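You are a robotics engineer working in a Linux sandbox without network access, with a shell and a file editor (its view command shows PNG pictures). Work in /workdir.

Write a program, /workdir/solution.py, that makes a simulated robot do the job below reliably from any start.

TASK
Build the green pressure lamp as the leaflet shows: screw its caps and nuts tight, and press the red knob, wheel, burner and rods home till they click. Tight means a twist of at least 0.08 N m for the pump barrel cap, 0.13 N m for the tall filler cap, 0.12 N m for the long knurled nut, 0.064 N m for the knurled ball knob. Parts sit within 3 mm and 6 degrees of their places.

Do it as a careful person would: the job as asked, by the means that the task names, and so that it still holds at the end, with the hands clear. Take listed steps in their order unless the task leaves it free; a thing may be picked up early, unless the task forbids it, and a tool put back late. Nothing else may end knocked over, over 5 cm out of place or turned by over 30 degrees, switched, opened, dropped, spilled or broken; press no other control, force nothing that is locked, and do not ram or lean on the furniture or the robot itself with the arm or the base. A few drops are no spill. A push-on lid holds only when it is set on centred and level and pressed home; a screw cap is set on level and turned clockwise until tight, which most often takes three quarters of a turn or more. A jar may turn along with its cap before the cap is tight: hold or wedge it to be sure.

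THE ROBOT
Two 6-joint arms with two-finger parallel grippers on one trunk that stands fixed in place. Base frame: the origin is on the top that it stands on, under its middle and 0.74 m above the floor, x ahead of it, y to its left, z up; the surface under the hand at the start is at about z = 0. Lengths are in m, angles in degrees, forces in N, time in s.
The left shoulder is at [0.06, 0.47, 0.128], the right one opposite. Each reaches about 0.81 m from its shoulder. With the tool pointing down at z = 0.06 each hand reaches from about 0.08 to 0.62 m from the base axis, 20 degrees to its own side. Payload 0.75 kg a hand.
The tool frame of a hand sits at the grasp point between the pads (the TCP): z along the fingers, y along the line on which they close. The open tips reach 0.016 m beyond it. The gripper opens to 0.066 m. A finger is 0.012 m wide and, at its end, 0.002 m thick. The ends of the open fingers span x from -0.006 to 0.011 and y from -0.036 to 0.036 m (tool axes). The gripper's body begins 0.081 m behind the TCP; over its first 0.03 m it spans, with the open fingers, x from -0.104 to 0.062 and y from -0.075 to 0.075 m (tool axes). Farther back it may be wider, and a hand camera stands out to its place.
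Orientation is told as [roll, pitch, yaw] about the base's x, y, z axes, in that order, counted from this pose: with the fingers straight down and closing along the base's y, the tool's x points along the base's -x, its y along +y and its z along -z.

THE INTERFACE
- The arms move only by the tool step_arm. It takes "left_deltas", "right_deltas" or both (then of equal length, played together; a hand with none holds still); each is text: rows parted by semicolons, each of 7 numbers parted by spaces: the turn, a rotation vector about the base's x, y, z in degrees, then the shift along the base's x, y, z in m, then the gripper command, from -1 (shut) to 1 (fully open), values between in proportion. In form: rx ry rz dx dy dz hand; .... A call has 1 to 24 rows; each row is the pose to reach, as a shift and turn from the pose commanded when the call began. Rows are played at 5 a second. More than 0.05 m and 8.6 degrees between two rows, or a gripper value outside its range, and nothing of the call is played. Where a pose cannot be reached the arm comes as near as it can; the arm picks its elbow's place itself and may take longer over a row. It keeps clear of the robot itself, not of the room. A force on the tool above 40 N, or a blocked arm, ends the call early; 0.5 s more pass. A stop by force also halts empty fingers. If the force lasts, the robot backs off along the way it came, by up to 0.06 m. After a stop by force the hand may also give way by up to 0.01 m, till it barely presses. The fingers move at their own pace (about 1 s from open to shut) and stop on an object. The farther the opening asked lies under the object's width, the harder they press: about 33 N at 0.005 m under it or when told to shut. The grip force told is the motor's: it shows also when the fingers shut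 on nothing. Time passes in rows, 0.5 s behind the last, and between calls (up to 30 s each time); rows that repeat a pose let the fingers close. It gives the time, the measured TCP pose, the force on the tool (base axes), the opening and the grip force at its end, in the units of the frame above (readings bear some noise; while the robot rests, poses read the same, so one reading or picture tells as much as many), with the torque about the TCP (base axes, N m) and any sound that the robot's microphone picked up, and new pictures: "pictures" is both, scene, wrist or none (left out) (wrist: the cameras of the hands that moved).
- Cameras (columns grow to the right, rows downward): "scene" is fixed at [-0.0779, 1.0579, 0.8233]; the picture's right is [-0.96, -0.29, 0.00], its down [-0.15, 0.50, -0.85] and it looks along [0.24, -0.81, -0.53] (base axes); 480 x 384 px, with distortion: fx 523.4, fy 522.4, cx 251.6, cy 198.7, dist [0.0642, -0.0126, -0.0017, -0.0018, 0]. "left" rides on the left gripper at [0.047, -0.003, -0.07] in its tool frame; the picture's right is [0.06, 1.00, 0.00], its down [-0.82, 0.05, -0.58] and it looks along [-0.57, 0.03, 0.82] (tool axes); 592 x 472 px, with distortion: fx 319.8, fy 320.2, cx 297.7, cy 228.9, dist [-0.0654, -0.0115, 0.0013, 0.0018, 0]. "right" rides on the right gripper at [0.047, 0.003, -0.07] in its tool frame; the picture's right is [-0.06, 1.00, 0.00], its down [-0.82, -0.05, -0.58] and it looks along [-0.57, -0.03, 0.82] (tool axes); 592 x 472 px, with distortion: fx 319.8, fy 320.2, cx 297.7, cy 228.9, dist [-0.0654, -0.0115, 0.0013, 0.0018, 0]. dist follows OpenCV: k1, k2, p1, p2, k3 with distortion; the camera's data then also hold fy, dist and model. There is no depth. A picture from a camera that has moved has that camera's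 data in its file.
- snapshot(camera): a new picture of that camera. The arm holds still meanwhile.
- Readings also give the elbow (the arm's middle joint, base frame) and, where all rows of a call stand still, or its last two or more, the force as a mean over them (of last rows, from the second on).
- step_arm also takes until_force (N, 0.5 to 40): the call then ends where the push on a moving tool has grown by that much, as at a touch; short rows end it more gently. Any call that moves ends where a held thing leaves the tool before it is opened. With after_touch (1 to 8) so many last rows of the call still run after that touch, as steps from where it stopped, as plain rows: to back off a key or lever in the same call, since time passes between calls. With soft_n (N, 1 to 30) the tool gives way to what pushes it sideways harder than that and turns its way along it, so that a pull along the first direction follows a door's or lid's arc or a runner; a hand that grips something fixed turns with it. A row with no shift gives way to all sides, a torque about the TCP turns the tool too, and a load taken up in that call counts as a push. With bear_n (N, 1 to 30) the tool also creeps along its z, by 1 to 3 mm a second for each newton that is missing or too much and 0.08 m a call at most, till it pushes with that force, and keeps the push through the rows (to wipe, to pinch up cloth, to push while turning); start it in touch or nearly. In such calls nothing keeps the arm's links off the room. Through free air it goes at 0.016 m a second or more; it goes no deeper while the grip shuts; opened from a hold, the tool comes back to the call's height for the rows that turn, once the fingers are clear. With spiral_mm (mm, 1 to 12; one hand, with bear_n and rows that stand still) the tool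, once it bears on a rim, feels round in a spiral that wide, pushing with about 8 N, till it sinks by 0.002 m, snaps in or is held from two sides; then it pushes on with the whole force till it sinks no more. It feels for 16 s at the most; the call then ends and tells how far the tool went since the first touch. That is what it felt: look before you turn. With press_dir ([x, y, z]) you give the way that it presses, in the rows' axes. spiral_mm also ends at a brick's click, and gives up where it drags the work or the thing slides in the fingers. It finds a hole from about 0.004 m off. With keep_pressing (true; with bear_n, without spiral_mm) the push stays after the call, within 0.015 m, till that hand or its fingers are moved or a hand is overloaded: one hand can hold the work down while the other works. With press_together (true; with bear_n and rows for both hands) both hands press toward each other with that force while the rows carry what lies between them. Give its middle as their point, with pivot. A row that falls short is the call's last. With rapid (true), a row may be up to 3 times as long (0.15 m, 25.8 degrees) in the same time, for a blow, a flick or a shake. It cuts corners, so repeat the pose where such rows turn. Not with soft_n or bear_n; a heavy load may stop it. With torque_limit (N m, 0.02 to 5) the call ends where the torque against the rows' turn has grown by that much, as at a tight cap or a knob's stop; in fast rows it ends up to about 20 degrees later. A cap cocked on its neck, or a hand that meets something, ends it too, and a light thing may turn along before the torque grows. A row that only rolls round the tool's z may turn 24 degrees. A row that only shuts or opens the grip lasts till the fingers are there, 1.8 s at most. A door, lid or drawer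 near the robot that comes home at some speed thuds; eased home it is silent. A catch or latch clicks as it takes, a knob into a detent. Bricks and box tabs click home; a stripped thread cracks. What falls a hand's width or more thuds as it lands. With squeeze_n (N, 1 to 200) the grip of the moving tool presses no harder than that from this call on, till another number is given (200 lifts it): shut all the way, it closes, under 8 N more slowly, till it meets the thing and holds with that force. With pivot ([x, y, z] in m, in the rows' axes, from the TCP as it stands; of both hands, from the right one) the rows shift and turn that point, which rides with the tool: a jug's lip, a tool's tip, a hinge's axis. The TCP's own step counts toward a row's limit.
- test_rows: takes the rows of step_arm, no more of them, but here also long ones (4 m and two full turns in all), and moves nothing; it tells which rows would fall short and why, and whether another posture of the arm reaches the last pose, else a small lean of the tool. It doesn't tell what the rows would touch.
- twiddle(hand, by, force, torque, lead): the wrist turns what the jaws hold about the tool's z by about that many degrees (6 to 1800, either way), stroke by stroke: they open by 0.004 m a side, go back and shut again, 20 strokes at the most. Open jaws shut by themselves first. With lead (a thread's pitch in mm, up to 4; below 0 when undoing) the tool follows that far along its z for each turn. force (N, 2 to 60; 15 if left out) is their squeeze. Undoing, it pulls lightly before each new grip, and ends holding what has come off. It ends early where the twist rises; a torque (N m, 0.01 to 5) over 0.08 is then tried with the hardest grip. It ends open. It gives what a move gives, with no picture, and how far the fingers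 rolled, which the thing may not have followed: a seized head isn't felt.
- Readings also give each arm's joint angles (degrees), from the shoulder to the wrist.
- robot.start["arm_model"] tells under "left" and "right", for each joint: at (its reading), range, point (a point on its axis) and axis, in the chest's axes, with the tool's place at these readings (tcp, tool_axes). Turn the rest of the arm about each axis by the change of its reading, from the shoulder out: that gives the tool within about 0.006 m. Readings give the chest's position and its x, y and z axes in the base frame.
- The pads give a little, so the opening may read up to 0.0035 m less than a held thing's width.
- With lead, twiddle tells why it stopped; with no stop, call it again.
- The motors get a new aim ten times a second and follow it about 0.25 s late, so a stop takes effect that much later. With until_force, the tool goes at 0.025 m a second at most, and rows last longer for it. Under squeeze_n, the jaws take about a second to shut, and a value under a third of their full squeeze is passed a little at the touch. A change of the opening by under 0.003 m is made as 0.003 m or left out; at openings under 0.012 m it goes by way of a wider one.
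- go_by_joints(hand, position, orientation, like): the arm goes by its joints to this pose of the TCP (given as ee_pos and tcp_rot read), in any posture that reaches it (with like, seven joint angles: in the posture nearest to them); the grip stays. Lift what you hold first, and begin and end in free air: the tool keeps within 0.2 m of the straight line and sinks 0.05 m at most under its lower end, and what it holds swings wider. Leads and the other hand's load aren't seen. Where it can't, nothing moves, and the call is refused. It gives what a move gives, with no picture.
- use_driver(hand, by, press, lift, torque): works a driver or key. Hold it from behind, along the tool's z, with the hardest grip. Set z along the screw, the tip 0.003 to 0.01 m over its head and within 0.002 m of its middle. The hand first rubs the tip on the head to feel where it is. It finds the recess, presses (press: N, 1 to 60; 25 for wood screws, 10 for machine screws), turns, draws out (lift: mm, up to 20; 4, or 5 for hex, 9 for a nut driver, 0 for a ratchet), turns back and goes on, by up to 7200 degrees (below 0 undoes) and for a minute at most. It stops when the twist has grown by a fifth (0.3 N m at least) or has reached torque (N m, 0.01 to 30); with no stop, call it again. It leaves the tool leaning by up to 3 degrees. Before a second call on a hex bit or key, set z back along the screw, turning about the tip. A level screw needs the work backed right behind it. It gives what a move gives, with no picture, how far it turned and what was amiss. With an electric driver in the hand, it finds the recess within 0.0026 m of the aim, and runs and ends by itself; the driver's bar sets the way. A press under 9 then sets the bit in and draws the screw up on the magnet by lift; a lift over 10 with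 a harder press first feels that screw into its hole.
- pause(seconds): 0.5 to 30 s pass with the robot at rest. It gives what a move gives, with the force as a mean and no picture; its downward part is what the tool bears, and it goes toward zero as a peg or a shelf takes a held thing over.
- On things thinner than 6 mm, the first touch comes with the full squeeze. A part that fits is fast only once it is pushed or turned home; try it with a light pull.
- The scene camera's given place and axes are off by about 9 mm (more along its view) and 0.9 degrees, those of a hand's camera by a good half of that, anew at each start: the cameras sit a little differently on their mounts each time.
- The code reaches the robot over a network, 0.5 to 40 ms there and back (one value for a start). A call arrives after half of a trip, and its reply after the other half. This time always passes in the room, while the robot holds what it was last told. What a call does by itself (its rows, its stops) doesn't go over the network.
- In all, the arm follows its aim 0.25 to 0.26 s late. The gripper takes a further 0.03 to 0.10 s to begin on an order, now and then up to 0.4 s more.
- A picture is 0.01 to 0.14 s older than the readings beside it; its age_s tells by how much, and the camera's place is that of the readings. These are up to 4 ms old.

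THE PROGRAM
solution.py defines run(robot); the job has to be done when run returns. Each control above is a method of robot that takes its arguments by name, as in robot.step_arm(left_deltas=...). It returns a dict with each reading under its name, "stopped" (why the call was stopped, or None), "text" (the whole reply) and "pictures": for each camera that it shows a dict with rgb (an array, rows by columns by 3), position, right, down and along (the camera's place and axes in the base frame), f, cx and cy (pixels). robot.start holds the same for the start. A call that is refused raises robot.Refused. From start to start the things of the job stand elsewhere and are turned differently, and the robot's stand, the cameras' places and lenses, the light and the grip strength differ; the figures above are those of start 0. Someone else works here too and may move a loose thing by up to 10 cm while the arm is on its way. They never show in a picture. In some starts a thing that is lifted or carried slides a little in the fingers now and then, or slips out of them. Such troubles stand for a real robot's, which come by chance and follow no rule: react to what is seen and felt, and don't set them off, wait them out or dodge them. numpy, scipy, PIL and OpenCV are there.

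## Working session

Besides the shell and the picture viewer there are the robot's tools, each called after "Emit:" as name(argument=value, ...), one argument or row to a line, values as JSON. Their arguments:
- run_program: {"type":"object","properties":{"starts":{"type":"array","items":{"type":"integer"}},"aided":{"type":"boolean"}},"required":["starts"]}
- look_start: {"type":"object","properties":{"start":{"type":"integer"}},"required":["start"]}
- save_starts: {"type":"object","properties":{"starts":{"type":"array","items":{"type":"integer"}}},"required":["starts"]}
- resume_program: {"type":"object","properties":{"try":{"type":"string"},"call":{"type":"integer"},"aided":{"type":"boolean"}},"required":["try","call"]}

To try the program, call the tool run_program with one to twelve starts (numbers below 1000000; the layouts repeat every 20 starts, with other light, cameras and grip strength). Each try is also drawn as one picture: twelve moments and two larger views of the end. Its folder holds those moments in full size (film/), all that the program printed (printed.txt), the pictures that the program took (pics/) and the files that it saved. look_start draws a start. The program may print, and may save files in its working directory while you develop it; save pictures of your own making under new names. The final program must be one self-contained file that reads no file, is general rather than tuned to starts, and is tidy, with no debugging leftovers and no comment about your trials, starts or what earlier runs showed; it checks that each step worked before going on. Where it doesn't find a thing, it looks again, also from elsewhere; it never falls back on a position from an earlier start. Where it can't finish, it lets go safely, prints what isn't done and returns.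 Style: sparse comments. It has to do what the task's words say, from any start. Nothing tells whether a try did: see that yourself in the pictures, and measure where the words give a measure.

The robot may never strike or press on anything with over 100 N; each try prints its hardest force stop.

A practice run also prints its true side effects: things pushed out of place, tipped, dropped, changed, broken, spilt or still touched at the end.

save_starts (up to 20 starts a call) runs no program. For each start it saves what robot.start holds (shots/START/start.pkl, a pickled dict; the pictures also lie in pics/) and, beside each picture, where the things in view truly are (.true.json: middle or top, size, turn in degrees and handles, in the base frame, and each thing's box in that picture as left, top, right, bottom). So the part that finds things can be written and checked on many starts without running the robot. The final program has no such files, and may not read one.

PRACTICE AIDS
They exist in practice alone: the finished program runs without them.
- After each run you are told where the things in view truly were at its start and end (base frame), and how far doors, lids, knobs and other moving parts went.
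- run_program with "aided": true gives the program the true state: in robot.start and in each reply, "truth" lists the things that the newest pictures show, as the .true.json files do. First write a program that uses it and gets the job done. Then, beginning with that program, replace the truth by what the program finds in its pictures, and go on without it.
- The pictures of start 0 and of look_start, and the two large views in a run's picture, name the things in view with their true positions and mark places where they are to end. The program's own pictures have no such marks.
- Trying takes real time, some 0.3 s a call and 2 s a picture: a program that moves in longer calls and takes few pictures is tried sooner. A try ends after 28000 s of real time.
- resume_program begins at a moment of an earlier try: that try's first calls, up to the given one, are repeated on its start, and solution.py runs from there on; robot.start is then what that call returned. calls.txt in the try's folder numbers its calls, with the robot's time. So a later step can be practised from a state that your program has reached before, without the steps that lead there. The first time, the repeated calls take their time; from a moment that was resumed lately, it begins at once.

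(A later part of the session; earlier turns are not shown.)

```bash
cd /workdir/dev; wc -l p*.py; cat p0_head.py p4_arm.py
```

```text
   101 p0_head.py
   117 p1_shapes.py
    98 p2_models.py
   185 p3_view.py
   225 p4_arm.py
   204 p5_world.py
   185 p6_find.py
   241 p7_plan.py
   124 p8_survey.py
   273 p9_grasp.py
   291 pa_hands.py
    87 pb_job.py
  2131 total
"""Builds the green pressure lamp with two arms, guided by their hand cameras."""
import contextlib
import copy
import itertools

import cv2
import numpy as np
from scipy.linalg import block_diag
from scipy.spatial import ConvexHull, cKDTree
from scipy.spatial.transform import Rotation

cv2.setNumThreads(1)
MM = 1e-3
DEG = np.pi / 180
X, Y, Z = np.eye(3)
norm = np.linalg.norm


class Trouble(Exception):
    """A step went wrong; it may be tried again."""


# ---------------------------------------------------------------- poses (4 x 4, metres and radians)

def rot(v):
    return cv2.Rodrigues(np.asarray(v, float))[0]


def rotvec(R):
    return Rotation.from_matrix(R).as_rotvec()


def frame(t=(0, 0, 0), R=None):
    T = np.eye(4)
    T[:3, 3] = t
    if R is not None:
        T[:3, :3] = R
    return T


def spot(x, y, z, yaw=0.0):
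    """A level pose, from millimetres and degrees."""
    return frame(np.array([x, y, z]) * MM, rot(Z * yaw * DEG))


def inv(T):
    return frame(-T[:3, :3].T @ T[:3, 3], T[:3, :3].T)


def apply(T, P):
    return np.asarray(P) @ T[:3, :3].T + T[:3, 3]


def nudge(T, d):
    """T shifted by d[:3] and turned about its own origin by d[3:], in the outer axes."""
    return frame(T[:3, 3] + d[:3], rot(d[3:]) @ T[:3, :3])


def gap(A, B):
    """The nudge that takes B to A."""
    return np.r_[A[:3, 3] - B[:3, 3], rotvec(A[:3, :3] @ B[:3, :3].T)]


def shifted(T, v):
    return frame(T[:3, 3] + v, T[:3, :3])


def unit(v):
    return v / np.maximum(norm(v, axis=-1, keepdims=True), 1e-12)


def heading(angle):
    return np.array([np.cos(angle), np.sin(angle), 0.0])


def swing(a, b):
    """The shortest rotation from direction a to direction b."""
    c = np.cross(a, b)
    return rot(unit(c) * np.arctan2(norm(c), a @ b))


def wrap(a, period=2 * np.pi):
    return (a + period / 2) % period - period / 2


def lever(p):
    """Turns a nudge about the point p into the same nudge about the origin."""
    L = np.eye(6)
    L[:3, 3:] = np.cross(np.eye(3), p)
    return L


def carry(T):
    """Turns a nudge in the frame T, about its origin, into one in the outer frame."""
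    return lever(T[:3, 3]) @ np.kron(np.eye(2), T[:3, :3])


def spread(shift, turn):
    """A covariance, from deviations in millimetres and degrees."""
    return np.diag(np.r_[np.ones(3) * shift * MM, np.ones(3) * turn * DEG] ** 2)



# ---------------------------------------------------------------- arms (in axes at the shoulder)

UPPER, KINK, FORE, TOOL = np.hypot(0.0595, 0.3), np.arctan2(0.0595, 0.3), 0.3, 0.1998
LIMITS = np.array([(-74, -45, 28, -140, 20, -166), (74, 66, 168, 140, 121, 166)]) * DEG
OPEN = 0.066


def spins(axis, a):
    K = np.cross(np.eye(3), axis)
    return np.eye(3) + np.sin(a)[..., None, None] * K + (1 - np.cos(a))[..., None, None] * (K @ K)


def frames(t, R):
    T = np.zeros(np.broadcast_shapes(t.shape[:-1], R.shape[:-2]) + (4, 4))
    T[..., :3, :3], T[..., :3, 3], T[..., 3, 3] = R, t, 1
    return T


def chain(Q):
    """The tool's poses at the joint angles Q, with the joints' points and axes."""
    R, p, points, axes = np.eye(3), np.zeros(Q.shape[:-1] + (3,)), [], []
    links = [(0, 0, 0), (0.0595, 0, 0.3), (0, 0, FORE), (0, 0, 0), (0, 0, 0), (0, 0, TOOL)]
    for j, (axis, link) in enumerate(zip((Z, Y, Y, Z, Y, Z), links)):
        R = R @ spins(axis, Q[..., j])
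        points.append(p)
        axes.append(R @ axis)
        p = p + R @ link
    return frames(p, R), np.stack(points, -2), np.stack(axes, -2)


def jacobian(q):
    T, points, axes = chain(q)
    return T, np.c_[np.cross(axes, T[:3, 3] - points), axes].T


def angles(T):
    """The joint angles for tool poses, elbow up and wrist bent down; NaN out of reach."""
    w = T[..., :3, 3] - TOOL * T[..., :3, 2]
    far, slope = norm(w, axis=-1), np.arctan2(np.hypot(w[..., 0], w[..., 1]), w[..., 2])
    with np.errstate(invalid='ignore'):
        upper = slope - np.arccos((UPPER ** 2 + far ** 2 - FORE ** 2) / (2 * UPPER * far)) - KINK
        fore = slope + np.arccos((FORE ** 2 + far ** 2 - UPPER ** 2) / (2 * FORE * far))
    waist = np.arctan2(w[..., 1], w[..., 0])
    M = spins(Y, -fore) @ spins(Z, -waist) @ T[..., :3, :3]
    return np.stack([waist, upper, fore - upper, np.arctan2(M[..., 1, 2], M[..., 0, 2]),
                     np.arccos(M[..., 2, 2].clip(-1, 1)), np.arctan2(M[..., 2, 1], -M[..., 2, 0])], -1)


def loads(Q):
    """The lever of the hand's weight about each joint."""
    T, points, axes = chain(Q)
    return -np.cross(axes, (T[..., :3, 3] - 0.11 * T[..., :3, 2])[..., None, :] - points)[..., 2]


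def read_pose(position, rpy):
    return frame(position, Rotation.from_euler('xyz', rpy, degrees=True).as_matrix() @ np.diag([-1.0, 1, -1]))


class Arm:
    """One arm: its readings, what has been learnt of their errors, and its commands."""

    BASE, ZERO, SAG, MOUNT, DRIFT = (slice(k, k + 6) for k in range(0, 30, 6))
    WANDER = spread(0.35, 0.1)
    UNKNOWN = block_diag(spread([6, 3, 2], 0.4), np.diag([0.1, 0.8, 0.8, 3, 3, 3.5]) ** 2 * DEG ** 2,
                         np.diag([0.01, 0.6, 1.2, 2, 2, 0.01]) ** 2 * DEG ** 2, spread([6, 6, 9], 0.6), WANDER)

    def __init__(self, world, side, start):
        self.world, self.side, self.slot = world, side, None
        self.shoulder = np.array(start['arm_model'][side]['point'][1]) + np.round(start['chest position'], 3)
        self.signs = np.array([-1, 1, 1, -1, 1, -1]) if side == 'left' else np.ones(6)
        self.errors, self.wood = np.zeros(30), (4.78, 0.235, -0.415)
        self.q = self.other = None
        self.hand, self.held, self.sure = 1.0, None, False
        self.slack = np.zeros(6)
        self.friction = np.array([(0, 0, 0.14, 0), (0, -2.7, 0.3, 1.8), (-0.35, 0, 0.5, 0),
                                  (0, -3, 0.13, 0), (-0.1, 0, 0.22, 0), (0, 0, 0.2, 0)]) * DEG
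        self.doubt = np.array([np.diag([0.1, 0.3, 0.08, 0.3]), np.diag([0.3, 1, 0.3, 0.7]), np.diag([0.4, 0.5, 0.2, 0.3]),
                               *[np.diag([0.1, 1, 0.08, 0.3])] * 3]) ** 2 * DEG ** 2
        self.fingers = [Thing('finger', FINGERS[k], parent=self) for k in (-1, 1)]
        self.body, self.forearm = Thing('hand', HAND, parent=self), Thing('forearm', FOREARM)
        self.read(start)
        self.command = chain(self.q + self.lag(self.q)[0])[0]
        camera = start['pictures'][side]
        self.mount = inv(read_pose(start[side + '_ee_pos'], start[side + '_tcp_rot'])) @ frame(
            camera['position'], np.array([camera['right'], camera['down'], camera['along']]).T)
        self.mount[:3, :3] = rot(rotvec(self.mount[:3, :3]))

    def read(self, reply):
        q = np.array(reply[self.side + '_joint angles'])[[0, 1, 3, 4, 5, 6]] * self.signs * DEG
        self.reading = shifted(read_pose(reply[self.side + '_ee_pos'], reply[self.side + '_tcp_rot']), -self.shoulder)
        T, J = jacobian(q)
        weight = np.r_[np.full(3, 1 / (0.07 * MM)), np.full(3, 1 / (0.04 * DEG))]
        J, e = J * weight[:, None], gap(self.reading, T) * weight
        q = q + np.linalg.solve(J.T @ J + np.eye(6) / (0.04 * DEG) ** 2, J.T @ e)
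        self.travel = 0 if self.q is None else norm(q - self.q)
        self.q, self.opening = q, reply[self.side + '_opening']
        self.force, self.moment = (np.array(reply[self.side + key]) for key in ('_force', '_moment'))
        for thing, k in zip(self.fingers, (-1, 1)):
            thing.local = frame(k * Y * self.opening / 2)
        self.correct(self.errors, 0)

    def state(self):
        return self.errors

    def correct(self, state, d):
        self.errors = e = state + d
        self.base = nudge(frame(self.shoulder), e[self.BASE])
        self.load = loads(self.q)
        T, self.J = jacobian(self.q + e[self.ZERO] + e[self.SAG] * self.load)
        self.T = nudge(self.base @ T, e[self.DRIFT])

    def sway(self, n):
        A, L = np.zeros((6, n)), lever(self.T[:3, 3])
        J = L @ np.kron(np.eye(2), self.base[:3, :3]) @ self.J
        A[:, self.slot] = np.c_[lever(self.base[:3, 3]), J, J * self.load, np.zeros((6, 6)), L]
        return A

    def camera(self):
        return self.T @ nudge(self.mount, self.errors[self.MOUNT])

    def camera_sway(self, n):
        A = self.sway(n)
        A[:, self.slot][:, self.MOUNT] = carry(self.T) @ lever(self.mount[:3, 3])
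        return A

    def posed(self, Q):
        """The tool's true poses and the joints' points at the readings Q."""
        T, points, _ = chain(Q + self.errors[self.ZERO] + self.errors[self.SAG] * loads(Q))
        return self.base @ T, apply(self.base, points)

    def bulk(self, q, opening):
        """The fingers, hand and forearm at a posture, as things that hide others."""
        T, joints = self.posed(q)
        fingers = [thing.at(T @ frame(k * Y * opening / 2)) for thing, k in zip(self.fingers, (-1, 1))]
        return [*fingers, self.body.at(T), self.forearm.at(frame(joints[2], swing(Z, unit(joints[3] - joints[2]))))]

    def solve(self, T):
        """The readings at which the tool truly has the poses T."""
        drift = self.errors[self.DRIFT]
        Q = angles(inv(self.base) @ frames(T[..., :3, 3] - drift[:3], rot(-drift[3:]) @ T[..., :3, :3]))
        Q = Q - self.errors[self.ZERO]
        return Q - self.errors[self.SAG] * loads(Q - self.errors[self.SAG] * loads(Q))

    def lag(self, Q):
        """How far the joints hang behind their command, and how far friction holds them either way."""
        g = loads(Q)
        a, b, c, d = self.friction.T
        return a + b * g, np.maximum(c + d * np.abs(g), 0.05 * DEG)

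    def learn(self, ways):
        lead = np.nan_to_num(angles(self.command) - self.q)
        for j in np.flatnonzero(ways):
            h = np.array([1, self.load[j], ways[j], ways[j] * abs(self.load[j])])
            gain = self.doubt[j] @ h / (h @ self.doubt[j] @ h + (0.25 * DEG) ** 2)
            self.friction[j] += gain * np.clip(lead[j] - h @ self.friction[j], -0.7 * DEG, 0.7 * DEG)
            self.doubt[j] -= np.outer(gain, h @ self.doubt[j])

    def send(self, poses, **options):
        """Commands the poses, one a row or more. Returns whether the arm was let through."""
        poses = self.split(poses)
        for k in range(0, len(poses), 24):
            steps = [gap(T, self.command) for T in poses[k:k + 24]]
            rows = ['%.3f %.3f %.3f %.5f %.5f %.5f %.4f' % (*d[3:] / DEG, *d[:3], self.hand) for d in steps]
            reply = self.world.call('step_arm', **{self.side + '_deltas': '; '.join(rows)}, **options)
            self.command = poses[k:k + 24][-1]
            if reply['stopped'] or 'out of reach' in reply['text']:
                self.command, self.sure, self.slack = self.reading, False, np.zeros(6)
                return False
        return True

    def grip(self, opening, **options):
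        self.hand = 2 * np.clip(opening / OPEN, 0, 1) - 1
        self.send([self.command], **options)

    def follow(self, Q, stride=30 * MM, learn=False, pace=6.5 * DEG, **options):
        """Follows a joint path that begins where the arm is, leading each joint by its lag."""
        T = chain(Q)[0]
        turn = np.arccos(np.clip((np.einsum('nij,nij->n', T[1:, :3, :3], T[:-1, :3, :3]) - 1) / 2, -1, 1))
        cost = np.maximum(norm(np.diff(T[:, :3, 3], axis=0), axis=1) / stride, turn / pace)
        cost = np.r_[0, np.cumsum(np.maximum(cost, np.abs(np.diff(Q, axis=0)).max(1) / (9 * DEG)))]
        n = max(1, int(np.ceil(cost[-1])))
        marks = np.linspace(0, cost[-1], n + 1)
        if n > 2:
            marks = np.r_[0, marks[1] / 3, marks[1:-1], marks[-1] - marks[1] / 3, marks[-1]]
        Q = np.array([np.interp(marks, cost, column) for column in Q.T]).T
        middle, play = self.lag(Q)
        slack, stuck, run, aims = self.slack.copy(), Q[0].copy(), np.zeros(6), []
        bias = np.nan_to_num(angles(self.command) - self.q - middle[0] - slack * play[0])
        for k in range(1, len(Q)):
            moved = np.abs(Q[k] - stuck) > 0.04 * DEG
            way = np.where(moved, np.sign(Q[k] - stuck), slack)
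            run = np.where(way == slack, run, 0) + (Q[k] - stuck) * moved
            slack, stuck = way, np.where(moved, Q[k], stuck)
            aims.append(Q[k] + middle[k] + slack * play[k] + bias * np.exp(-(norm(Q[k] - Q[0]) / 0.25) ** 2))
        if not self.send(chain(np.array(aims))[0], **options):
            return False
        self.slack = slack
        if learn and self.sure and norm(Q[-1] - Q[0]) > 0.25:
            self.learn(np.where(np.abs(run) > 1.5 * DEG, slack, 0))
        return True

    def split(self, poses):
        """Puts in rows wherever a step would be too long."""
        out, last = [], self.command
        for T in poses:
            d = gap(T, last)
            rolls = norm(d[:3]) + norm(np.cross(d[3:], last[:3, 2])) < 1e-6
            n = int(max(norm(d[:3]) / 0.049, norm(d[3:]) / ((23 if rolls else 8.5) * DEG))) + 1
            out += [nudge(last, d * (k + 1) / n) for k in range(n)]
            last = T
        return out

    def anchor(self):
        """Makes the commanded pose known, by giving one outright."""
        q = self.q + self.lag(self.q)[0]
        T = shifted(chain(q)[0], self.shoulder)
        rpy = Rotation.from_matrix(T[:3, :3] @ np.diag([-1.0, 1, -1])).as_euler('xyz', degrees=True)
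        try:
            self.world.call('go_by_joints', hand=self.side, position=T[:3, 3].tolist(), orientation=rpy.tolist(),
                            like=np.insert(q * self.signs / DEG, 2, 0).tolist())
        except self.world.robot.Refused:
            return
        self.command, self.slack, self.sure = chain(q)[0], np.zeros(6), True
```

```bash
cd /workdir/dev; cat p7_plan.py
```

```text
# ---------------------------------------------------------------- planning

LEAFLET = np.array([(0.255 + 0.65 * z, y, z) for y in np.arange(-0.2, 0.221, 0.03) for z in np.arange(0, 0.25, 0.03)])
HAND_CLOUD = np.vstack([hull.cloud(15 * MM) for hull in HAND])
STRAIN = np.array([1.0, 1.0, 0.8, 0.5, 0.4, 0.25])
REST = np.array([-20, -15, 75, 0, 105, 0]) * DEG
WIDE = 15 * MM


def floor(P):
    """The height of the board, of the table, or of the clutter that may lie at the board's ends."""
    x, y = P[..., 0], np.abs(P[..., 1])
    return np.where(y > 0.45, 0.08, np.where((np.abs(x - 0.03) < 0.162) & (y < 0.413), BOARD_TOP * MM, 0))


def strain(Q):
    """How near the joints are to their limits, from 0 upward; infinite beyond them."""
    room = np.nan_to_num(np.minimum(Q - LIMITS[0], LIMITS[1] - Q), nan=-1)
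    stretch = 5 * np.exp(-np.abs(Q[..., 2] - LIMITS[0, 2]) / (13 * DEG))
    return np.where(room.min(-1) > 0, np.exp(-np.abs(room) / (10 * DEG)).sum(-1) + stretch, np.inf)


def between(A, B, pitch=4 * MM):
    """Poses along the straight line from A to B."""
    d = gap(B, A)
    return np.array([nudge(A, d * s) for s in np.linspace(0, 1, 2 + int(max(norm(d[:3]), 0.1 * norm(d[3:])) / pitch))])


class Room:
    """What one arm has to keep clear of, as points with radii."""

    def __init__(self, arm, skip=(), close=(), postures=()):
        """The things in close may be come near to; postures are those that the other arm is going to take."""
        self.arm, other = arm, arm.other
        foot = apply(arm.base, -arm.shoulder)
        groups = [(LEAFLET, 0.02), (np.linspace(foot, foot + 0.7 * Z, 24), 0.055)]
        groups += [(apply(a.base, np.linspace(-0.1 * Z, 0 * Z, 6)), 0.082) for a in (arm, other)]
        groups += [(apply(t.T, t.cloud), 0) for t in arm.world.things.values() if t not in (*skip, *close, arm.held)]
        for q in [other.q] * (other not in skip) + [q for q in postures if np.isfinite(q).all()]:
            T, joints = other.posed(q)
            groups += [(apply(T, HAND_CLOUD), 0.01), *[(apply(T @ t.local, t.cloud[::2]), 0.003) for t in other.fingers],
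                       (np.linspace(joints[1:3], joints[2:4], 12).reshape(-1, 3), 0.055)]
        self.strict = sum(len(points) for points, _ in groups)
        groups += [(apply(t.T, t.cloud), 0) for t in close]
        self.points = np.vstack([points for points, _ in groups]).astype(np.float32)
        self.radii = np.concatenate([np.full(len(points), radius) for points, radius in groups])
        self.tree = cKDTree(self.points)

    def margins(self, Q, opening, load=None):
        """How far the hand and its load (points in the tool's axes) stay clear at each posture."""
        margins = np.full(len(Q), -1.0)
        valid = np.flatnonzero(np.isfinite(strain(Q)))
        for k in np.array_split(valid, len(valid) // 24 + 1) if len(valid) else ():
            margins[k] = self.measure(*self.arm.posed(Q[k]), opening, load)
        return margins

    def measure(self, T, joints, opening, load):
        t, R = T[:, None, :3, 3], T[:, :3, :3]
        corners = np.vstack([h.corners for h in HAND] +
                            [h.corners + side * Y * opening / 2 for side in (-1, 1) for h in FINGERS[side]])
        corners = corners @ R.swapaxes(1, 2) + t
        out = corners[..., 2] - floor(corners)
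        out[:, -32:] += 4 * MM * (out[:, -32:] > 1.2 * MM) * (self.strict < len(self.points))
        out = np.minimum(out.min(1), 0.04)
        out = np.minimum.reduce([out, joints[:, 2, 1] + 0.53, joints[:, 3, 2] - 0.07, 0.21 - joints[:, 3, 0]])
        near = np.flatnonzero(((self.points > corners.min((0, 1)) - 0.08) & (self.points < corners.max((0, 1)) + 0.08)).all(1))
        local = (self.points[near] - t.astype(np.float32)) @ R.astype(np.float32)
        local[..., 1] = np.abs(local[..., 1])
        pose, k = np.nonzero((np.abs(local + np.float32([0.02, 0, 0.11])) < np.float32([0.15, 0.13, 0.17])).all(2))
        p, k = local[pose, k], near[k]
        far = np.minimum.reduce([(hull.planes[:, :3] @ (p - shift).T + hull.planes[:, 3:]).max(0) - spare
                                 for hulls, shift, spare in ((HAND, 0, 3 * MM), (FINGERS[1], Y * opening / 2, 0))
                                 for hull in hulls]) - self.radii[k]
        np.minimum.at(out, pose, far + 5 * MM * (k >= self.strict) * (far > 0.7 * MM))
        links = np.linspace(joints[:, 2], joints[:, 3], 6, axis=1)
        groups = [(links, 0.045)] + ([] if load is None else [(load @ R.swapaxes(1, 2) + t, 0)])
        for points, radius in groups:
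            far, k = self.tree.query(points, distance_upper_bound=radius + 0.05)
            far = np.minimum(far - self.radii[k % len(self.radii)], points[..., 2] - floor(points))
            out = np.minimum(out, far.min(1) - radius)
        return out

    def route(self, goal, opening):
        """A clear joint path from where the arm is: two random trees grow until they meet, then corners are cut."""
        arm = self.arm
        load = None if arm.held is None else apply(arm.held.local, arm.held.outline)
        ends = np.array([arm.q.clip(LIMITS[0] + 1e-3, LIMITS[1] - 1e-3), goal])
        tight, tips = self.margins(ends, opening, load), arm.posed(ends)[0][:, :3, 3]

        def leg(a, b):
            """The straight way from a toward b, as far as it is clear; near the ends it may be as tight as they are."""
            Q = np.linspace(a, b, 2 + int(norm((b - a) * [0.7, 0.7, 0.5, 0.3, 0.3, 0.12]) / 0.008))
            away = norm(arm.posed(Q)[0][:, None, :3, 3] - tips, axis=2)
            need = np.minimum((tight - 1.5 * MM + 0.2 * np.maximum(away - 2 * tight, 0)).min(1), WIDE)
            for k in range(1, len(Q), 12):
                blocked = np.flatnonzero(self.margins(Q[k:k + 12], opening, load) < need[k:k + 12])
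                if len(blocked):
                    return Q[:max(k + blocked[0] - 1, 1)]
            return Q

        def grow(tree, target):
            branch = min(tree, key=lambda branch: norm((branch[-1] - target) * STRAIN))
            tree.append(np.r_[branch, leg(branch[-1], target)[1:]])
            return tree[-1][-1]

        trees = [[q[None]] for q in ends]
        for n, target in enumerate([goal, *self.samples(ends, 500)]):
            target = grow(trees[n % 2], target)
            if np.allclose(grow(trees[1 - n % 2], target), target):
                break
        else:
            raise Trouble(f'the {arm.side} arm finds no clear way')
        path = np.r_[trees[0][-1], trees[1][-1][-2::-1]]
        for _ in range(40 * (n > 0)):
            i, j = np.sort(RANDOM.integers(-5, len(path) + 5, 2).clip(0, len(path) - 1))
            cut = leg(path[i], path[j])
            if np.allclose(cut[-1], path[j]) and len(cut) <= j - i:
                path = np.r_[path[:i], cut, path[j + 1:]]
        return path

    def samples(self, ends, count):
        """Random postures between and round the ends, ever more widely strewn."""
        wild = np.linspace(0.4, 1.5, count)[:, None]
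        Q = ends[0] + RANDOM.uniform(-0.5, 1.5, (count, 1)).clip(0, 1) * (ends[1] - ends[0])
        T = self.arm.posed(Q)[0]
        T[:, :3, 3] += wild * (RANDOM.normal((0, 0, 0.1), 0.08, (count, 3)) - 0.05 * T[:, :3, 2])
        moved = self.arm.solve(T)
        Q = Q + wild * RANDOM.normal([0, -20, -5, 0, 0, 0], [20, 15, 15, 8, 15, 15], Q.shape) * DEG
        Q = np.where(np.isfinite(strain(moved))[:, None] & (RANDOM.random((count, 1)) < 0.7), moved, Q)
        return Q[np.isfinite(strain(Q))]


def travel(arm, goal, opening=None):
    """Goes to a posture through free air."""
    path = Room(arm).route(goal, max(arm.opening, opening or 0))
    path[0] = arm.q
    if opening is not None:
        arm.hand = 2 * opening / OPEN - 1
    if not arm.follow(path, 30 * MM if arm.held is None else 24 * MM, True):
        raise Trouble(f'the {arm.side} arm was stopped on its way')
    if not arm.sure and Room(arm).margins(arm.q[None], arm.opening)[0] > 12 * MM:
        arm.anchor()


def park(arm):
    travel(arm, REST * [1 if arm.side == 'left' else -1, 1, 1, 1, 1, 1], OPEN)


def line(arm, goal, stride=15 * MM):
    """Moves the tool straight to a pose."""
    Q = arm.solve(between(arm.T, goal))
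    if not np.isfinite(Q).all() or np.abs(np.diff(Q, axis=0)).max() > 20 * DEG:
        raise Trouble(f'the {arm.side} arm cannot reach that far')
    if not arm.follow(Q - Q[0] + arm.q, stride):
        raise Trouble(f'the {arm.side} arm was stopped')


def withdraw(arm):
    """Draws the open hand out from between the parts, upward or back along the fingers."""
    room, back, choices = Room(arm), -arm.T[:3, 2], []
    for way, length in itertools.product((Z, unit(Z + back), back), (0.03, 0.045, 0.06, 0.08)):
        goal = shifted(arm.T, way * length)
        margins = room.margins(arm.solve(between(arm.T, goal)), arm.opening)
        choices.append((min(margins[-1], WIDE) + 5 * min(margins.min() - margins[0], 0) - 0.03 * length, goal))
    line(arm, max(choices, key=lambda choice: choice[0])[1])


def creep(arm, goal, point):
    """One small move to the goal, minding most where a point of the tool gets to, and sparing joints that would
    have to turn back. Returns whether there was anything to gain."""
    weight = 1 / np.r_[0.15 * MM, 0.15 * MM, 0.5 * MM, 0.4 * DEG, 0.4 * DEG, 0.4 * DEG]
    e = weight * gap(goal @ frame(point), arm.T @ frame(point))
    J = weight[:, None] * lever(-arm.T[:3, :3] @ point) @ np.kron(np.eye(2), arm.base[:3, :3]) @ arm.J
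    least, best = e @ e - 3, None
    for free in np.array(list(itertools.product((0, 1), repeat=6))[1:]):
        dq = np.linalg.solve((J * free).T @ (J * free) + np.eye(6) / DEG ** 2, (J * free).T @ e)
        cost = norm(J @ dq - e) ** 2 + free @ ((np.sign(dq) != arm.slack) * [2, 30, 15, 2, 3, 1] + 0.2)
        if cost < least:
            least, best = cost, dq
    say('     creep', e / weight / np.r_[[MM] * 3, [DEG] * 3], None if best is None else best / DEG, arm.slack, arm.force)  #D
    if best is not None and not arm.follow(np.array([arm.q, arm.q + best]), 4 * MM):
        raise Trouble(f'the {arm.side} arm was stopped')
    return best is not None


def above(arm, goal, point):
    return apply(arm.T, point)[2] - apply(goal, point)[2]


def steer(arm, goal, point, steps=4, spare=1.2 * MM):
    """Creeps to the goal; the tool may stay under it by spare."""
    for _ in range(steps):
        height = above(arm, goal, point)
        if not creep(arm, shifted(goal, np.clip(height, -spare, 0) * Z), point):
            break


def lower(arm, goal, point):
    """Creeps down the upright line to the goal, or until the tool meets something; returns how far it fell short."""
    calm = max(arm.force[2], 3.0)
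    for _ in range(60):
        height = above(arm, goal, point)
        stride = min(height, 2.5 * MM) if height < 9 * MM else min(height - 6.5 * MM, 10 * MM)
        if height < 0.7 * MM or not creep(arm, shifted(goal, (height - stride) * Z), point):
            break
        if height - above(arm, goal, point) > 0.7 * stride:
            calm = min(max(arm.force[2], 2.0), calm + 1.5)
        if arm.force[2] > calm + 6:
            break
    return above(arm, goal, point)


def sights(arm, target, distances, slopes):
    """Postures from which the camera sees the target clear of the fingers, with each one's line of sight."""
    grid = itertools.product(np.arange(0, 360, 15.0), slopes, (0, -35, 35, -70, 70, -110, 110), distances)
    way, slope, roll, far = (np.array(list(grid)) * [DEG, DEG, DEG, 1]).T
    V = spins(Z, way) @ spins(Y, np.pi / 2 + slope)
    R = V @ spins(Z, roll) @ rot(Y * 17 * DEG)
    Q = arm.solve(frames(target - far[:, None] * V[:, :, 2] - R @ arm.mount[:3, 3], R))
    k = np.isfinite(strain(Q))
    return Q[k], V[k, :, 2], far[k], roll[k]


def visit(arm, Q, cost, suits=None):
    """Goes to the cheapest of the postures Q that is clear and suits."""
    room = Room(arm)
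    order = np.argsort(cost + 0.6 * strain(Q) + 0.15 * norm((Q - arm.q) * STRAIN, axis=1))[:1200]
    for k in np.array_split(order, len(order) // 24 + 1):
        for i in k[room.margins(Q[k], OPEN) > WIDE + 8 * MM]:
            if suits is None or suits(i):
                return travel(arm, Q[i], OPEN)
    raise Trouble(f'the {arm.side} arm finds no place to look from')


def aim(arm, target, way, slope, far):
    """Points the camera at the target, as nearly as it can along that heading and slope (degrees)."""
    Q, lines, distance, roll = sights(arm, target, far * np.array([0.85, 1, 1.2]), slope + np.array([-24, -12, 0, 10]))
    wish = heading(way * DEG) * np.cos(slope * DEG) - Z * np.sin(slope * DEG)
    visit(arm, Q, 2 * norm(lines - wish, axis=1) + 2 * np.abs(distance / far - 1) + 0.3 * np.abs(roll))
```

```bash
cd /workdir/dev; cat p9_grasp.py
```

```text
# ---------------------------------------------------------------- the leaflet (millimetres and degrees)

class Place:
    """A pose in the frame of a host. A part gets there from above, through gates: at each, a height on its own axis
    (the mouth) meets a point of another thing. A turn by period makes no difference (0: no turn does)."""

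    def __init__(self, host, local, gates, period=0):
        self.host, self.local, self.period = host, local, period
        self.gates = [(mouth * MM, guide, np.array(point) * MM) for mouth, guide, point in gates]

    def pose(self, world, part=None):
        """The place in the board's frame, turned as nearly as may be like the part."""
        T = world.things[self.host].T @ self.local
        if part is None:
            return T
        R = T[:3, :3].T @ swing(part.T[:3, 2], T[:3, 2]) @ part.T[:3, :3]
        yaw = np.arctan2(R[1, 0], R[0, 0]) / DEG
        return T @ spot(0, 0, 0, self.period * round(yaw / self.period) if self.period else yaw)

    def heights(self, world):
        """How far above the place the part meets each gate."""
        level = self.pose(world)[2, 3]
        return [apply(world.things[guide].T, point)[2] - mouth - level for mouth, guide, point in self.gates]

    def lift(self, world):
        return max(self.heights(world)) + 18 * MM


class Grip:
    """The fingers close on width, radius away from the part's axis, and reach down to the height low."""

    def __init__(self, width, low, radius=0.0):
        self.width, self.low, self.radius = width * MM, low * MM, radius * MM

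    def holds(self, arm):
        return max(0.93 * self.width - 3.7 * MM, 0.8 * MM) < arm.opening < self.width + 3 * MM


class Step:
    """One part: where on the tank it is set down, and how much deeper it then goes: screwed to a twist,
    pressed with the fingers on a ledge, or by its own weight."""

    def __init__(self, name, at, gates, grip, period=0, deeper=0.0, twist=0.0, ledge=None):
        self.name, self.place, self.grip = name, Place('tank', spot(*at), gates, period), grip
        self.deeper, self.twist, self.ledge = deeper * MM, twist, ledge
        self.falls = bool(deeper and not twist and not ledge)

    def offset(self, world):
        """How far the part is from its final place: sideways, upward and in angle."""
        part = world.things[self.name]
        d = gap(part.T, self.place.pose(world, part))
        return norm(d[:2]), d[2] + self.deeper, norm(d[3:])

    def rests(self, world):
        """Whether the part is set down in its place."""
        aside, height, angle = self.offset(world)
        return aside < 3 * MM and -3 * MM < height < 2.5 * MM + self.deeper * (not self.falls) and angle < 7 * DEG

    def settle(self, world, height):
        """Keeps what is thought of the part within the play of its place, up to a height above its final one."""
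        part, play = world.things[self.name], np.r_[np.full(3, 1.2 * MM), np.full(3, 2 * DEG)]
        seat = inv(part.parent.T) @ shifted(self.place.pose(world, part), -self.deeper * Z)
        part.local, part.firm = nudge(seat, gap(part.local, seat).clip(-play, play + np.r_[height * Z, 0 * Z])), True


PUMP, FILLER, VALVE, FEED, MIDDLE = (0, -58), (0, 58), (-58, 0), (-27, 0), (0, 0)
PISTON, JET, STEM = ('plunger', (0, 0, 64.6)), ('generator', (0, 0, 82)), ('burner', (0, 0, 156.7))
STEPS = [
    Step('plunger', (*PUMP, 28.2), [(0, 'tank', (*PUMP, 76))], Grip(5.9, 52)),
    Step('pump cap', (*PUMP, 72.7), [(0, *PISTON), (11, *PISTON), (0, 'tank', (*PUMP, 76))], Grip(27, 3.5),
         deeper=4.9, twist=0.08),
    Step('knob', (*PUMP, 87.6), [(0, *PISTON)], Grip(19.6, 3.5), deeper=1.5, ledge=Grip(0, 18.5)),
    Step('strainer', (*FILLER, 67), [(0, 'tank', (*FILLER, 79.7))], Grip(20.9, 14.5)),
    Step('wheel', (*VALVE, 78), [(0, 'tank', (*VALVE, 84))], Grip(28.3, 3.5), deeper=1.8, ledge=Grip(0, 16.8)),
    Step('filler cap', (*FILLER, 74), [(0, 'strainer', (0, 0, 20.1)), (0, 'tank', (*FILLER, 79.7))], Grip(29, 8),
         deeper=4.8, twist=0.13),
    Step('collar', (*MIDDLE, 64), [(0, 'tank', (*MIDDLE, 126)), (0, 'tank', (*MIDDLE, 92))], Grip(1.9, 32, 39.1)),
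    Step('plate', (*MIDDLE, 110.2), [(0, 'tank', (*MIDDLE, 126))], Grip(2.3, 3.8, 51.8), period=360),
    Step('baffle', (*MIDDLE, 113), [(0, 'tank', (*MIDDLE, 126))], Grip(25.7, 3.8), period=360),
    Step('generator', (*FEED, 116.2), [(0, 'tank', (*FEED, 126))], Grip(5.7, 52)),
    Step('nut', (*FEED, 120), [(0, *JET), (26, *JET), (0, 'tank', (*FEED, 129))], Grip(20.6, 13),
         deeper=5.2, twist=0.12),
    Step('burner', (*MIDDLE, 115.3), [(0, 'tank', (*MIDDLE, 123.1))], Grip(5.9, 103), period=360,
         deeper=1.7, ledge=Grip(5.9, 100)),
    *[Step(f'rod {k + 1}', (*at, 114), [(0, 'plate', (*at, 12.8))], Grip(5.9, 66), deeper=1.5, ledge=Grip(4.7, 88))
      for k, at in enumerate(BOSSES)],
    Step('globe', (*MIDDLE, 112.6), [(0, *STEM), (0, 'plate', (0, 0, 105)), (0, 'plate', (0, 0, 8.5))],
         Grip(2.6, 84, 47.8)),
    Step('ring', (*MIDDLE, 209), [(0, *STEM), (0, 'globe', (0, 0, 99))], Grip(2.1, 4, 51.8), period=90, deeper=11.7),
    Step('hood', (*MIDDLE, 205.5), [(0, *STEM), (46, *STEM)], Grip(58, 37)),
    Step('ball', (*MIDDLE, 265.6), [(0, *STEM)], Grip(25, 5), deeper=6.1, twist=0.064),
]
ROD_RACKS = [spot(*at, 12) for at in (*ROD_RACK, (-10, -255))]
RACKS = {'plunger': [HOMES['plunger']], 'burner': [HOMES['burner']], 'generator': [HOMES['generator']],
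         **{f'rod {k + 1}': ROD_RACKS for k in range(4)}}
ANCHORS = np.array([(-70, -240, 0), (-70, 160, 0), (-180, -110, 0)]) * MM


def stations(world, part, lying):
    """Free places where a part can be put down, to be taken afresh."""
    others = [t for t in world.things.values() if t is not part]
    if part.name in RACKS and not lying:
        places = [Place('board', T, [(0, 'board', (*T[:2, 3] / MM, 26))]) for T in RACKS[part.name]]
        if part.name.startswith('rod'):
            places += [step.place for step in STEPS if step.name.startswith('rod') and step.name != part.name]
        return [place for place in places if all(norm(t.T[:3, 3] - place.pose(world)[:3, 3]) > 12 * MM for t in others)]
    turns = [rot(Z * yaw * DEG) @ rot(Y * 90 * DEG) for yaw in range(0, 360, 45)] if lying else [np.eye(3)]
    cloud = (part.cloud - part.middle) @ turns[0].T
    clutter = cKDTree(np.vstack([apply(t.T, t.cloud)[:, :2] for t in others]))
    places = []
    for anchor in ANCHORS:
        spots = anchor + square(60, 10)
        room = clutter.query(spots[:, :2])[0] - norm(cloud[:, :2], axis=1).max()
        k = np.argmax(np.minimum(room, 30 * MM) - 0.15 * norm(spots - anchor, axis=1))
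        for R in turns if room[k] > 8 * MM else ():
            T = frame(spots[k] + (floor(spots[k]) - cloud[:, 2].min()) * Z - R @ part.middle, R)
            places.append(Place('board', T, [(0, 'board', T[:3, 3] / MM + 6 * Z)]))
    return places


# ---------------------------------------------------------------- choosing grasps

LEANS, TURNS = np.arange(-170, 181, 10) * DEG, np.arange(24) * 15 * DEG
PAD, AXLE = np.array([2.5, 0, 9.8]) * MM, np.array([0.5, 0, 9.8]) * MM
DEPTH, TIP, PLAY = 5.5 * MM, 5.1 * MM, 4 * MM


def grasps(grip, pad=PAD):
    """The tool's poses in the part's frame, by lean, wall and turn."""
    lean, wall, turn = np.meshgrid(LEANS, (-1, 1) if grip.radius else (0,), TURNS, indexing='ij')
    R = spins(Z, turn) @ spins(Y, np.pi - lean)
    height = grip.low + np.maximum(DEPTH * np.cos(lean) + TIP * np.abs(np.sin(lean)), 3 * MM)
    return frames(height[..., None] * Z + wall[..., None] * grip.radius * R[..., 1] - R @ pad, R)


def rate(room, T, rise, opening):
    """The cost of each tool pose, reached from rise above it; infinite where it cannot be had. Also gives the postures."""
    shape, T = T.shape[:-2], T.reshape(-1, 4, 4)
    Q = np.array([room.arm.solve(frames(T[:, :3, 3] + h * Z, T[:, :3, :3])) for h in levels(rise)])
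    cost = strain(Q).max(0) + (np.arccos(-T[:, 2, 2].clip(-1, 1)) / (45 * DEG)) ** 2 + 3 * T[:, 2, 1] ** 2
    cost[(T[:, 2, 2] > -0.15) | (np.abs(T[:, 2, 1]) > 0.6) | ~(np.ptp(Q, axis=0).max(1) < 70 * DEG)] = np.inf
    tightest = np.full(len(T), 1.0)
    for postures in Q:
        k = np.flatnonzero(np.isfinite(cost) & (tightest > 1.2 * MM))
        tightest[k] = np.minimum(tightest[k], room.margins(postures[k], opening))
    cost += np.where(tightest > 1.2 * MM, 4 * np.exp(-np.abs(tightest) / (3 * MM)), np.inf)
    cost += RANDOM.random(len(cost)) * min(room.arm.world.setbacks, 3)
    return cost.reshape(shape), Q[0].reshape(*shape, 6)


def levels(rise):
    return np.linspace(0, rise, 3 + int(rise / 0.06))


def column(arm, T, rise):
    """The postures on the way up from a tool pose."""
    return list(arm.solve(np.array([shifted(T, h * Z) for h in levels(rise)])))


def headroom(grip, part):
    """How far the hand has to rise to be clear of the part."""
    return max(0.035, apply(part.T, part.cloud)[:, 2].max() - apply(part.T, Z * grip.low)[2] + 0.018)


def reaches(arm, grip, part, pad=PAD):
    """The costs and postures of all grasps of a part where it is."""
    room = Room(arm, [arm.other], [part, arm.world.board])
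    return rate(room, part.T @ grasps(grip, pad), headroom(grip, part), grip.width + 2 * PLAY)


def sweeps(cost, Q):
    """For each grasp of a cap: the cost of the best clockwise stroke that begins with it, and its angle."""
    worst, best, angle = cost, np.full(cost.shape, np.inf), np.zeros(cost.shape)
    for n in range(1, 13):
        smooth = np.abs(np.roll(Q, n, -2) - np.roll(Q, n - 1, -2)).max(-1) < 40 * DEG
        worst = np.maximum(worst, np.where(smooth, np.roll(cost, n, -1), np.inf))
        better = worst + 12 / n < best
        best, angle = np.where(better, worst + 12 / n, best), np.where(better, n * 15 * DEG, angle)
    return best, angle


class Plan:
    """The one of the grasps G that serves best both to take a part and to put it at a place."""

    def __init__(self, arm, grip, part, place, G, picks):
        world = arm.world
        self.arm, self.place, self.lift, target = arm, place, place.lift(world), place.pose(world)
        T = target @ G
        T[~np.isfinite(picks).any(-1)] = np.nan
        room = Room(arm, [arm.other, part], [part.at(target)] * (part is not arm.held) + [world.board])
        puts, Q = rate(room, T, self.lift, grip.width + 1.5 * PLAY)
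        link = np.where((np.subtract.outer(np.arange(24), np.arange(24)) * 15) % (place.period or 15), np.inf, 0)
        total = picks[..., None] + puts[..., None, :] + link
        lean, wall, first, second = np.unravel_index(total.argmin(), total.shape)
        self.cost, self.grasp = total.min(), G[lean, wall, first]
        self.target = T[lean, wall, second] @ inv(self.grasp)
        self.text = '%s to %s %s cost %.1f = %.1f + %.1f lean %.0f turn %.0f>%.0f %s' % (arm.side, place.host, pose(place.local), self.cost, picks[lean, wall, first], puts[lean, wall, second], LEANS[lean] / DEG, first * 15, second * 15, (Q[lean, wall, second] / DEG).round())  #D


def plans(world, grip, part, places):
    """The feasible ways to get the part to one of the places, the cheapest first."""
    found = []
    for arm in world.arms if places else ():
        if part is arm.held:
            G = frames(np.zeros(3), spins(Z, TURNS))[None, None] @ inv(part.local)
            picks = np.where(TURNS, np.inf, 0)[None, None]
        elif part is not arm.other.held:
            G, picks = grasps(grip), reaches(arm, grip, part)[0]
        if part is not arm.other.held and np.isfinite(picks).any():
            found += [Plan(arm, grip, part, place, G, picks) for place in places]
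    return sorted((plan for plan in found if np.isfinite(plan.cost)), key=lambda plan: plan.cost)


def choose(world, step, direct=True):
    """The plan that takes the part to its place or, where no good grasp serves for that, to a station on the way."""
    part = world.things[step.name]
    found = plans(world, step.grip, part, [step.place] * direct)[:1]
    for lying, good in ((False, 7), (True, 12))[:2 - (part.name == 'burner')]:
        if any(plan.cost < good for plan in found):
            break
        for plan in plans(world, step.grip, part, stations(world, part, lying)):
            if any(other.cost < max(good, plan.cost + 3) for other in found):
                break
            world.things[step.name] = ghost = part.at(plan.target)
            onward = plans(world, step.grip, ghost, [step.place])
            world.things[step.name] = part
            plan.cost += 1 + (onward[0].cost if onward else 50)
            found.append(plan)
    if not found:
        raise Trouble(f'no grasp serves for the {step.name}')
    say('  plan', step.name, min(found, key=lambda plan: plan.cost).text, 'total %.1f' % min(plan.cost for plan in found))  #D
    return min(found, key=lambda plan: plan.cost)


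def watch(arm, part, poses, grasp, opening, postures):
    """Brings the idle arm to where it best sees the part, held at the poses, clear of the other arm's postures."""
    worker, stages = arm.other, []

    def insight(eye, q, ghost, hiding):
        view = copy.copy(eye.view)
        view.T = eye.posed(q)[0] @ eye.mount
        edges = Edges(view, [ghost], hiding, 6.0)
        J = np.c_[edges.push, np.cross(edges.P - ghost.T[:3, 3], edges.push)]
        return J.T @ J * 15 / (len(J) + 40)

    def doubt(q):
        fingers = arm.bulk(q, OPEN)[:2]
        variances = [np.diag(np.linalg.inv(known + insight(arm, q, ghost, scene + fingers)))
                     for ghost, scene, known in stages]
        return np.average(np.sqrt(variances) @ np.r_[np.array([1, 1, 0.4]) / MM, np.array([0.4, 0.4, 0]) / DEG],
                          weights=weights)

    for T in poses:
        ghost, q = part.at(T), worker.solve(T @ grasp)
        scene = [t for t in arm.world.things.values() if t is not part] + [ghost] + worker.bulk(q, opening)
        stages.append((ghost, scene, np.linalg.inv(spread(2, 4)) + 0.1 * insight(worker, q, ghost, scene[:-2])))
    weights = (3, 1)[:len(poses)]
    target = np.average([apply(T, 0.7 * part.middle) for T in poses], 0, weights)
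    room, tried = Room(arm, postures=postures), []
    for distances in ((0.14, 0.18, 0.24, 0.33), (0.4, 0.48)):
        Q, _, far, roll = sights(arm, target, np.array(distances) + part.sizes.max() / 2, (14, 26, 38, 52))
        cost = 0.1 * np.abs(roll) + 0.3 * strain(Q) + 0.1 * norm((Q - arm.q) * STRAIN, axis=1)
        order = np.argsort(cost + 3 * far + RANDOM.random(len(Q)))[:900]
        for k in np.array_split(order, len(order) // 30 + 1):
            if len(tried) < 50:
                tried += [(cost[i] + doubt(Q[i]), i) for i in k[room.margins(Q[k], OPEN) > WIDE + 8 * MM]]
        if tried:
            say('  watch', len(tried), 'best %.2f' % min(tried)[0], 'own %.2f' % cost[min(tried)[1]], 'far %.2f' % far[min(tried)[1]])  #D
            return travel(arm, Q[min(tried)[1]], OPEN)
    say('  watch PARKED')  #D
    park(arm)
```

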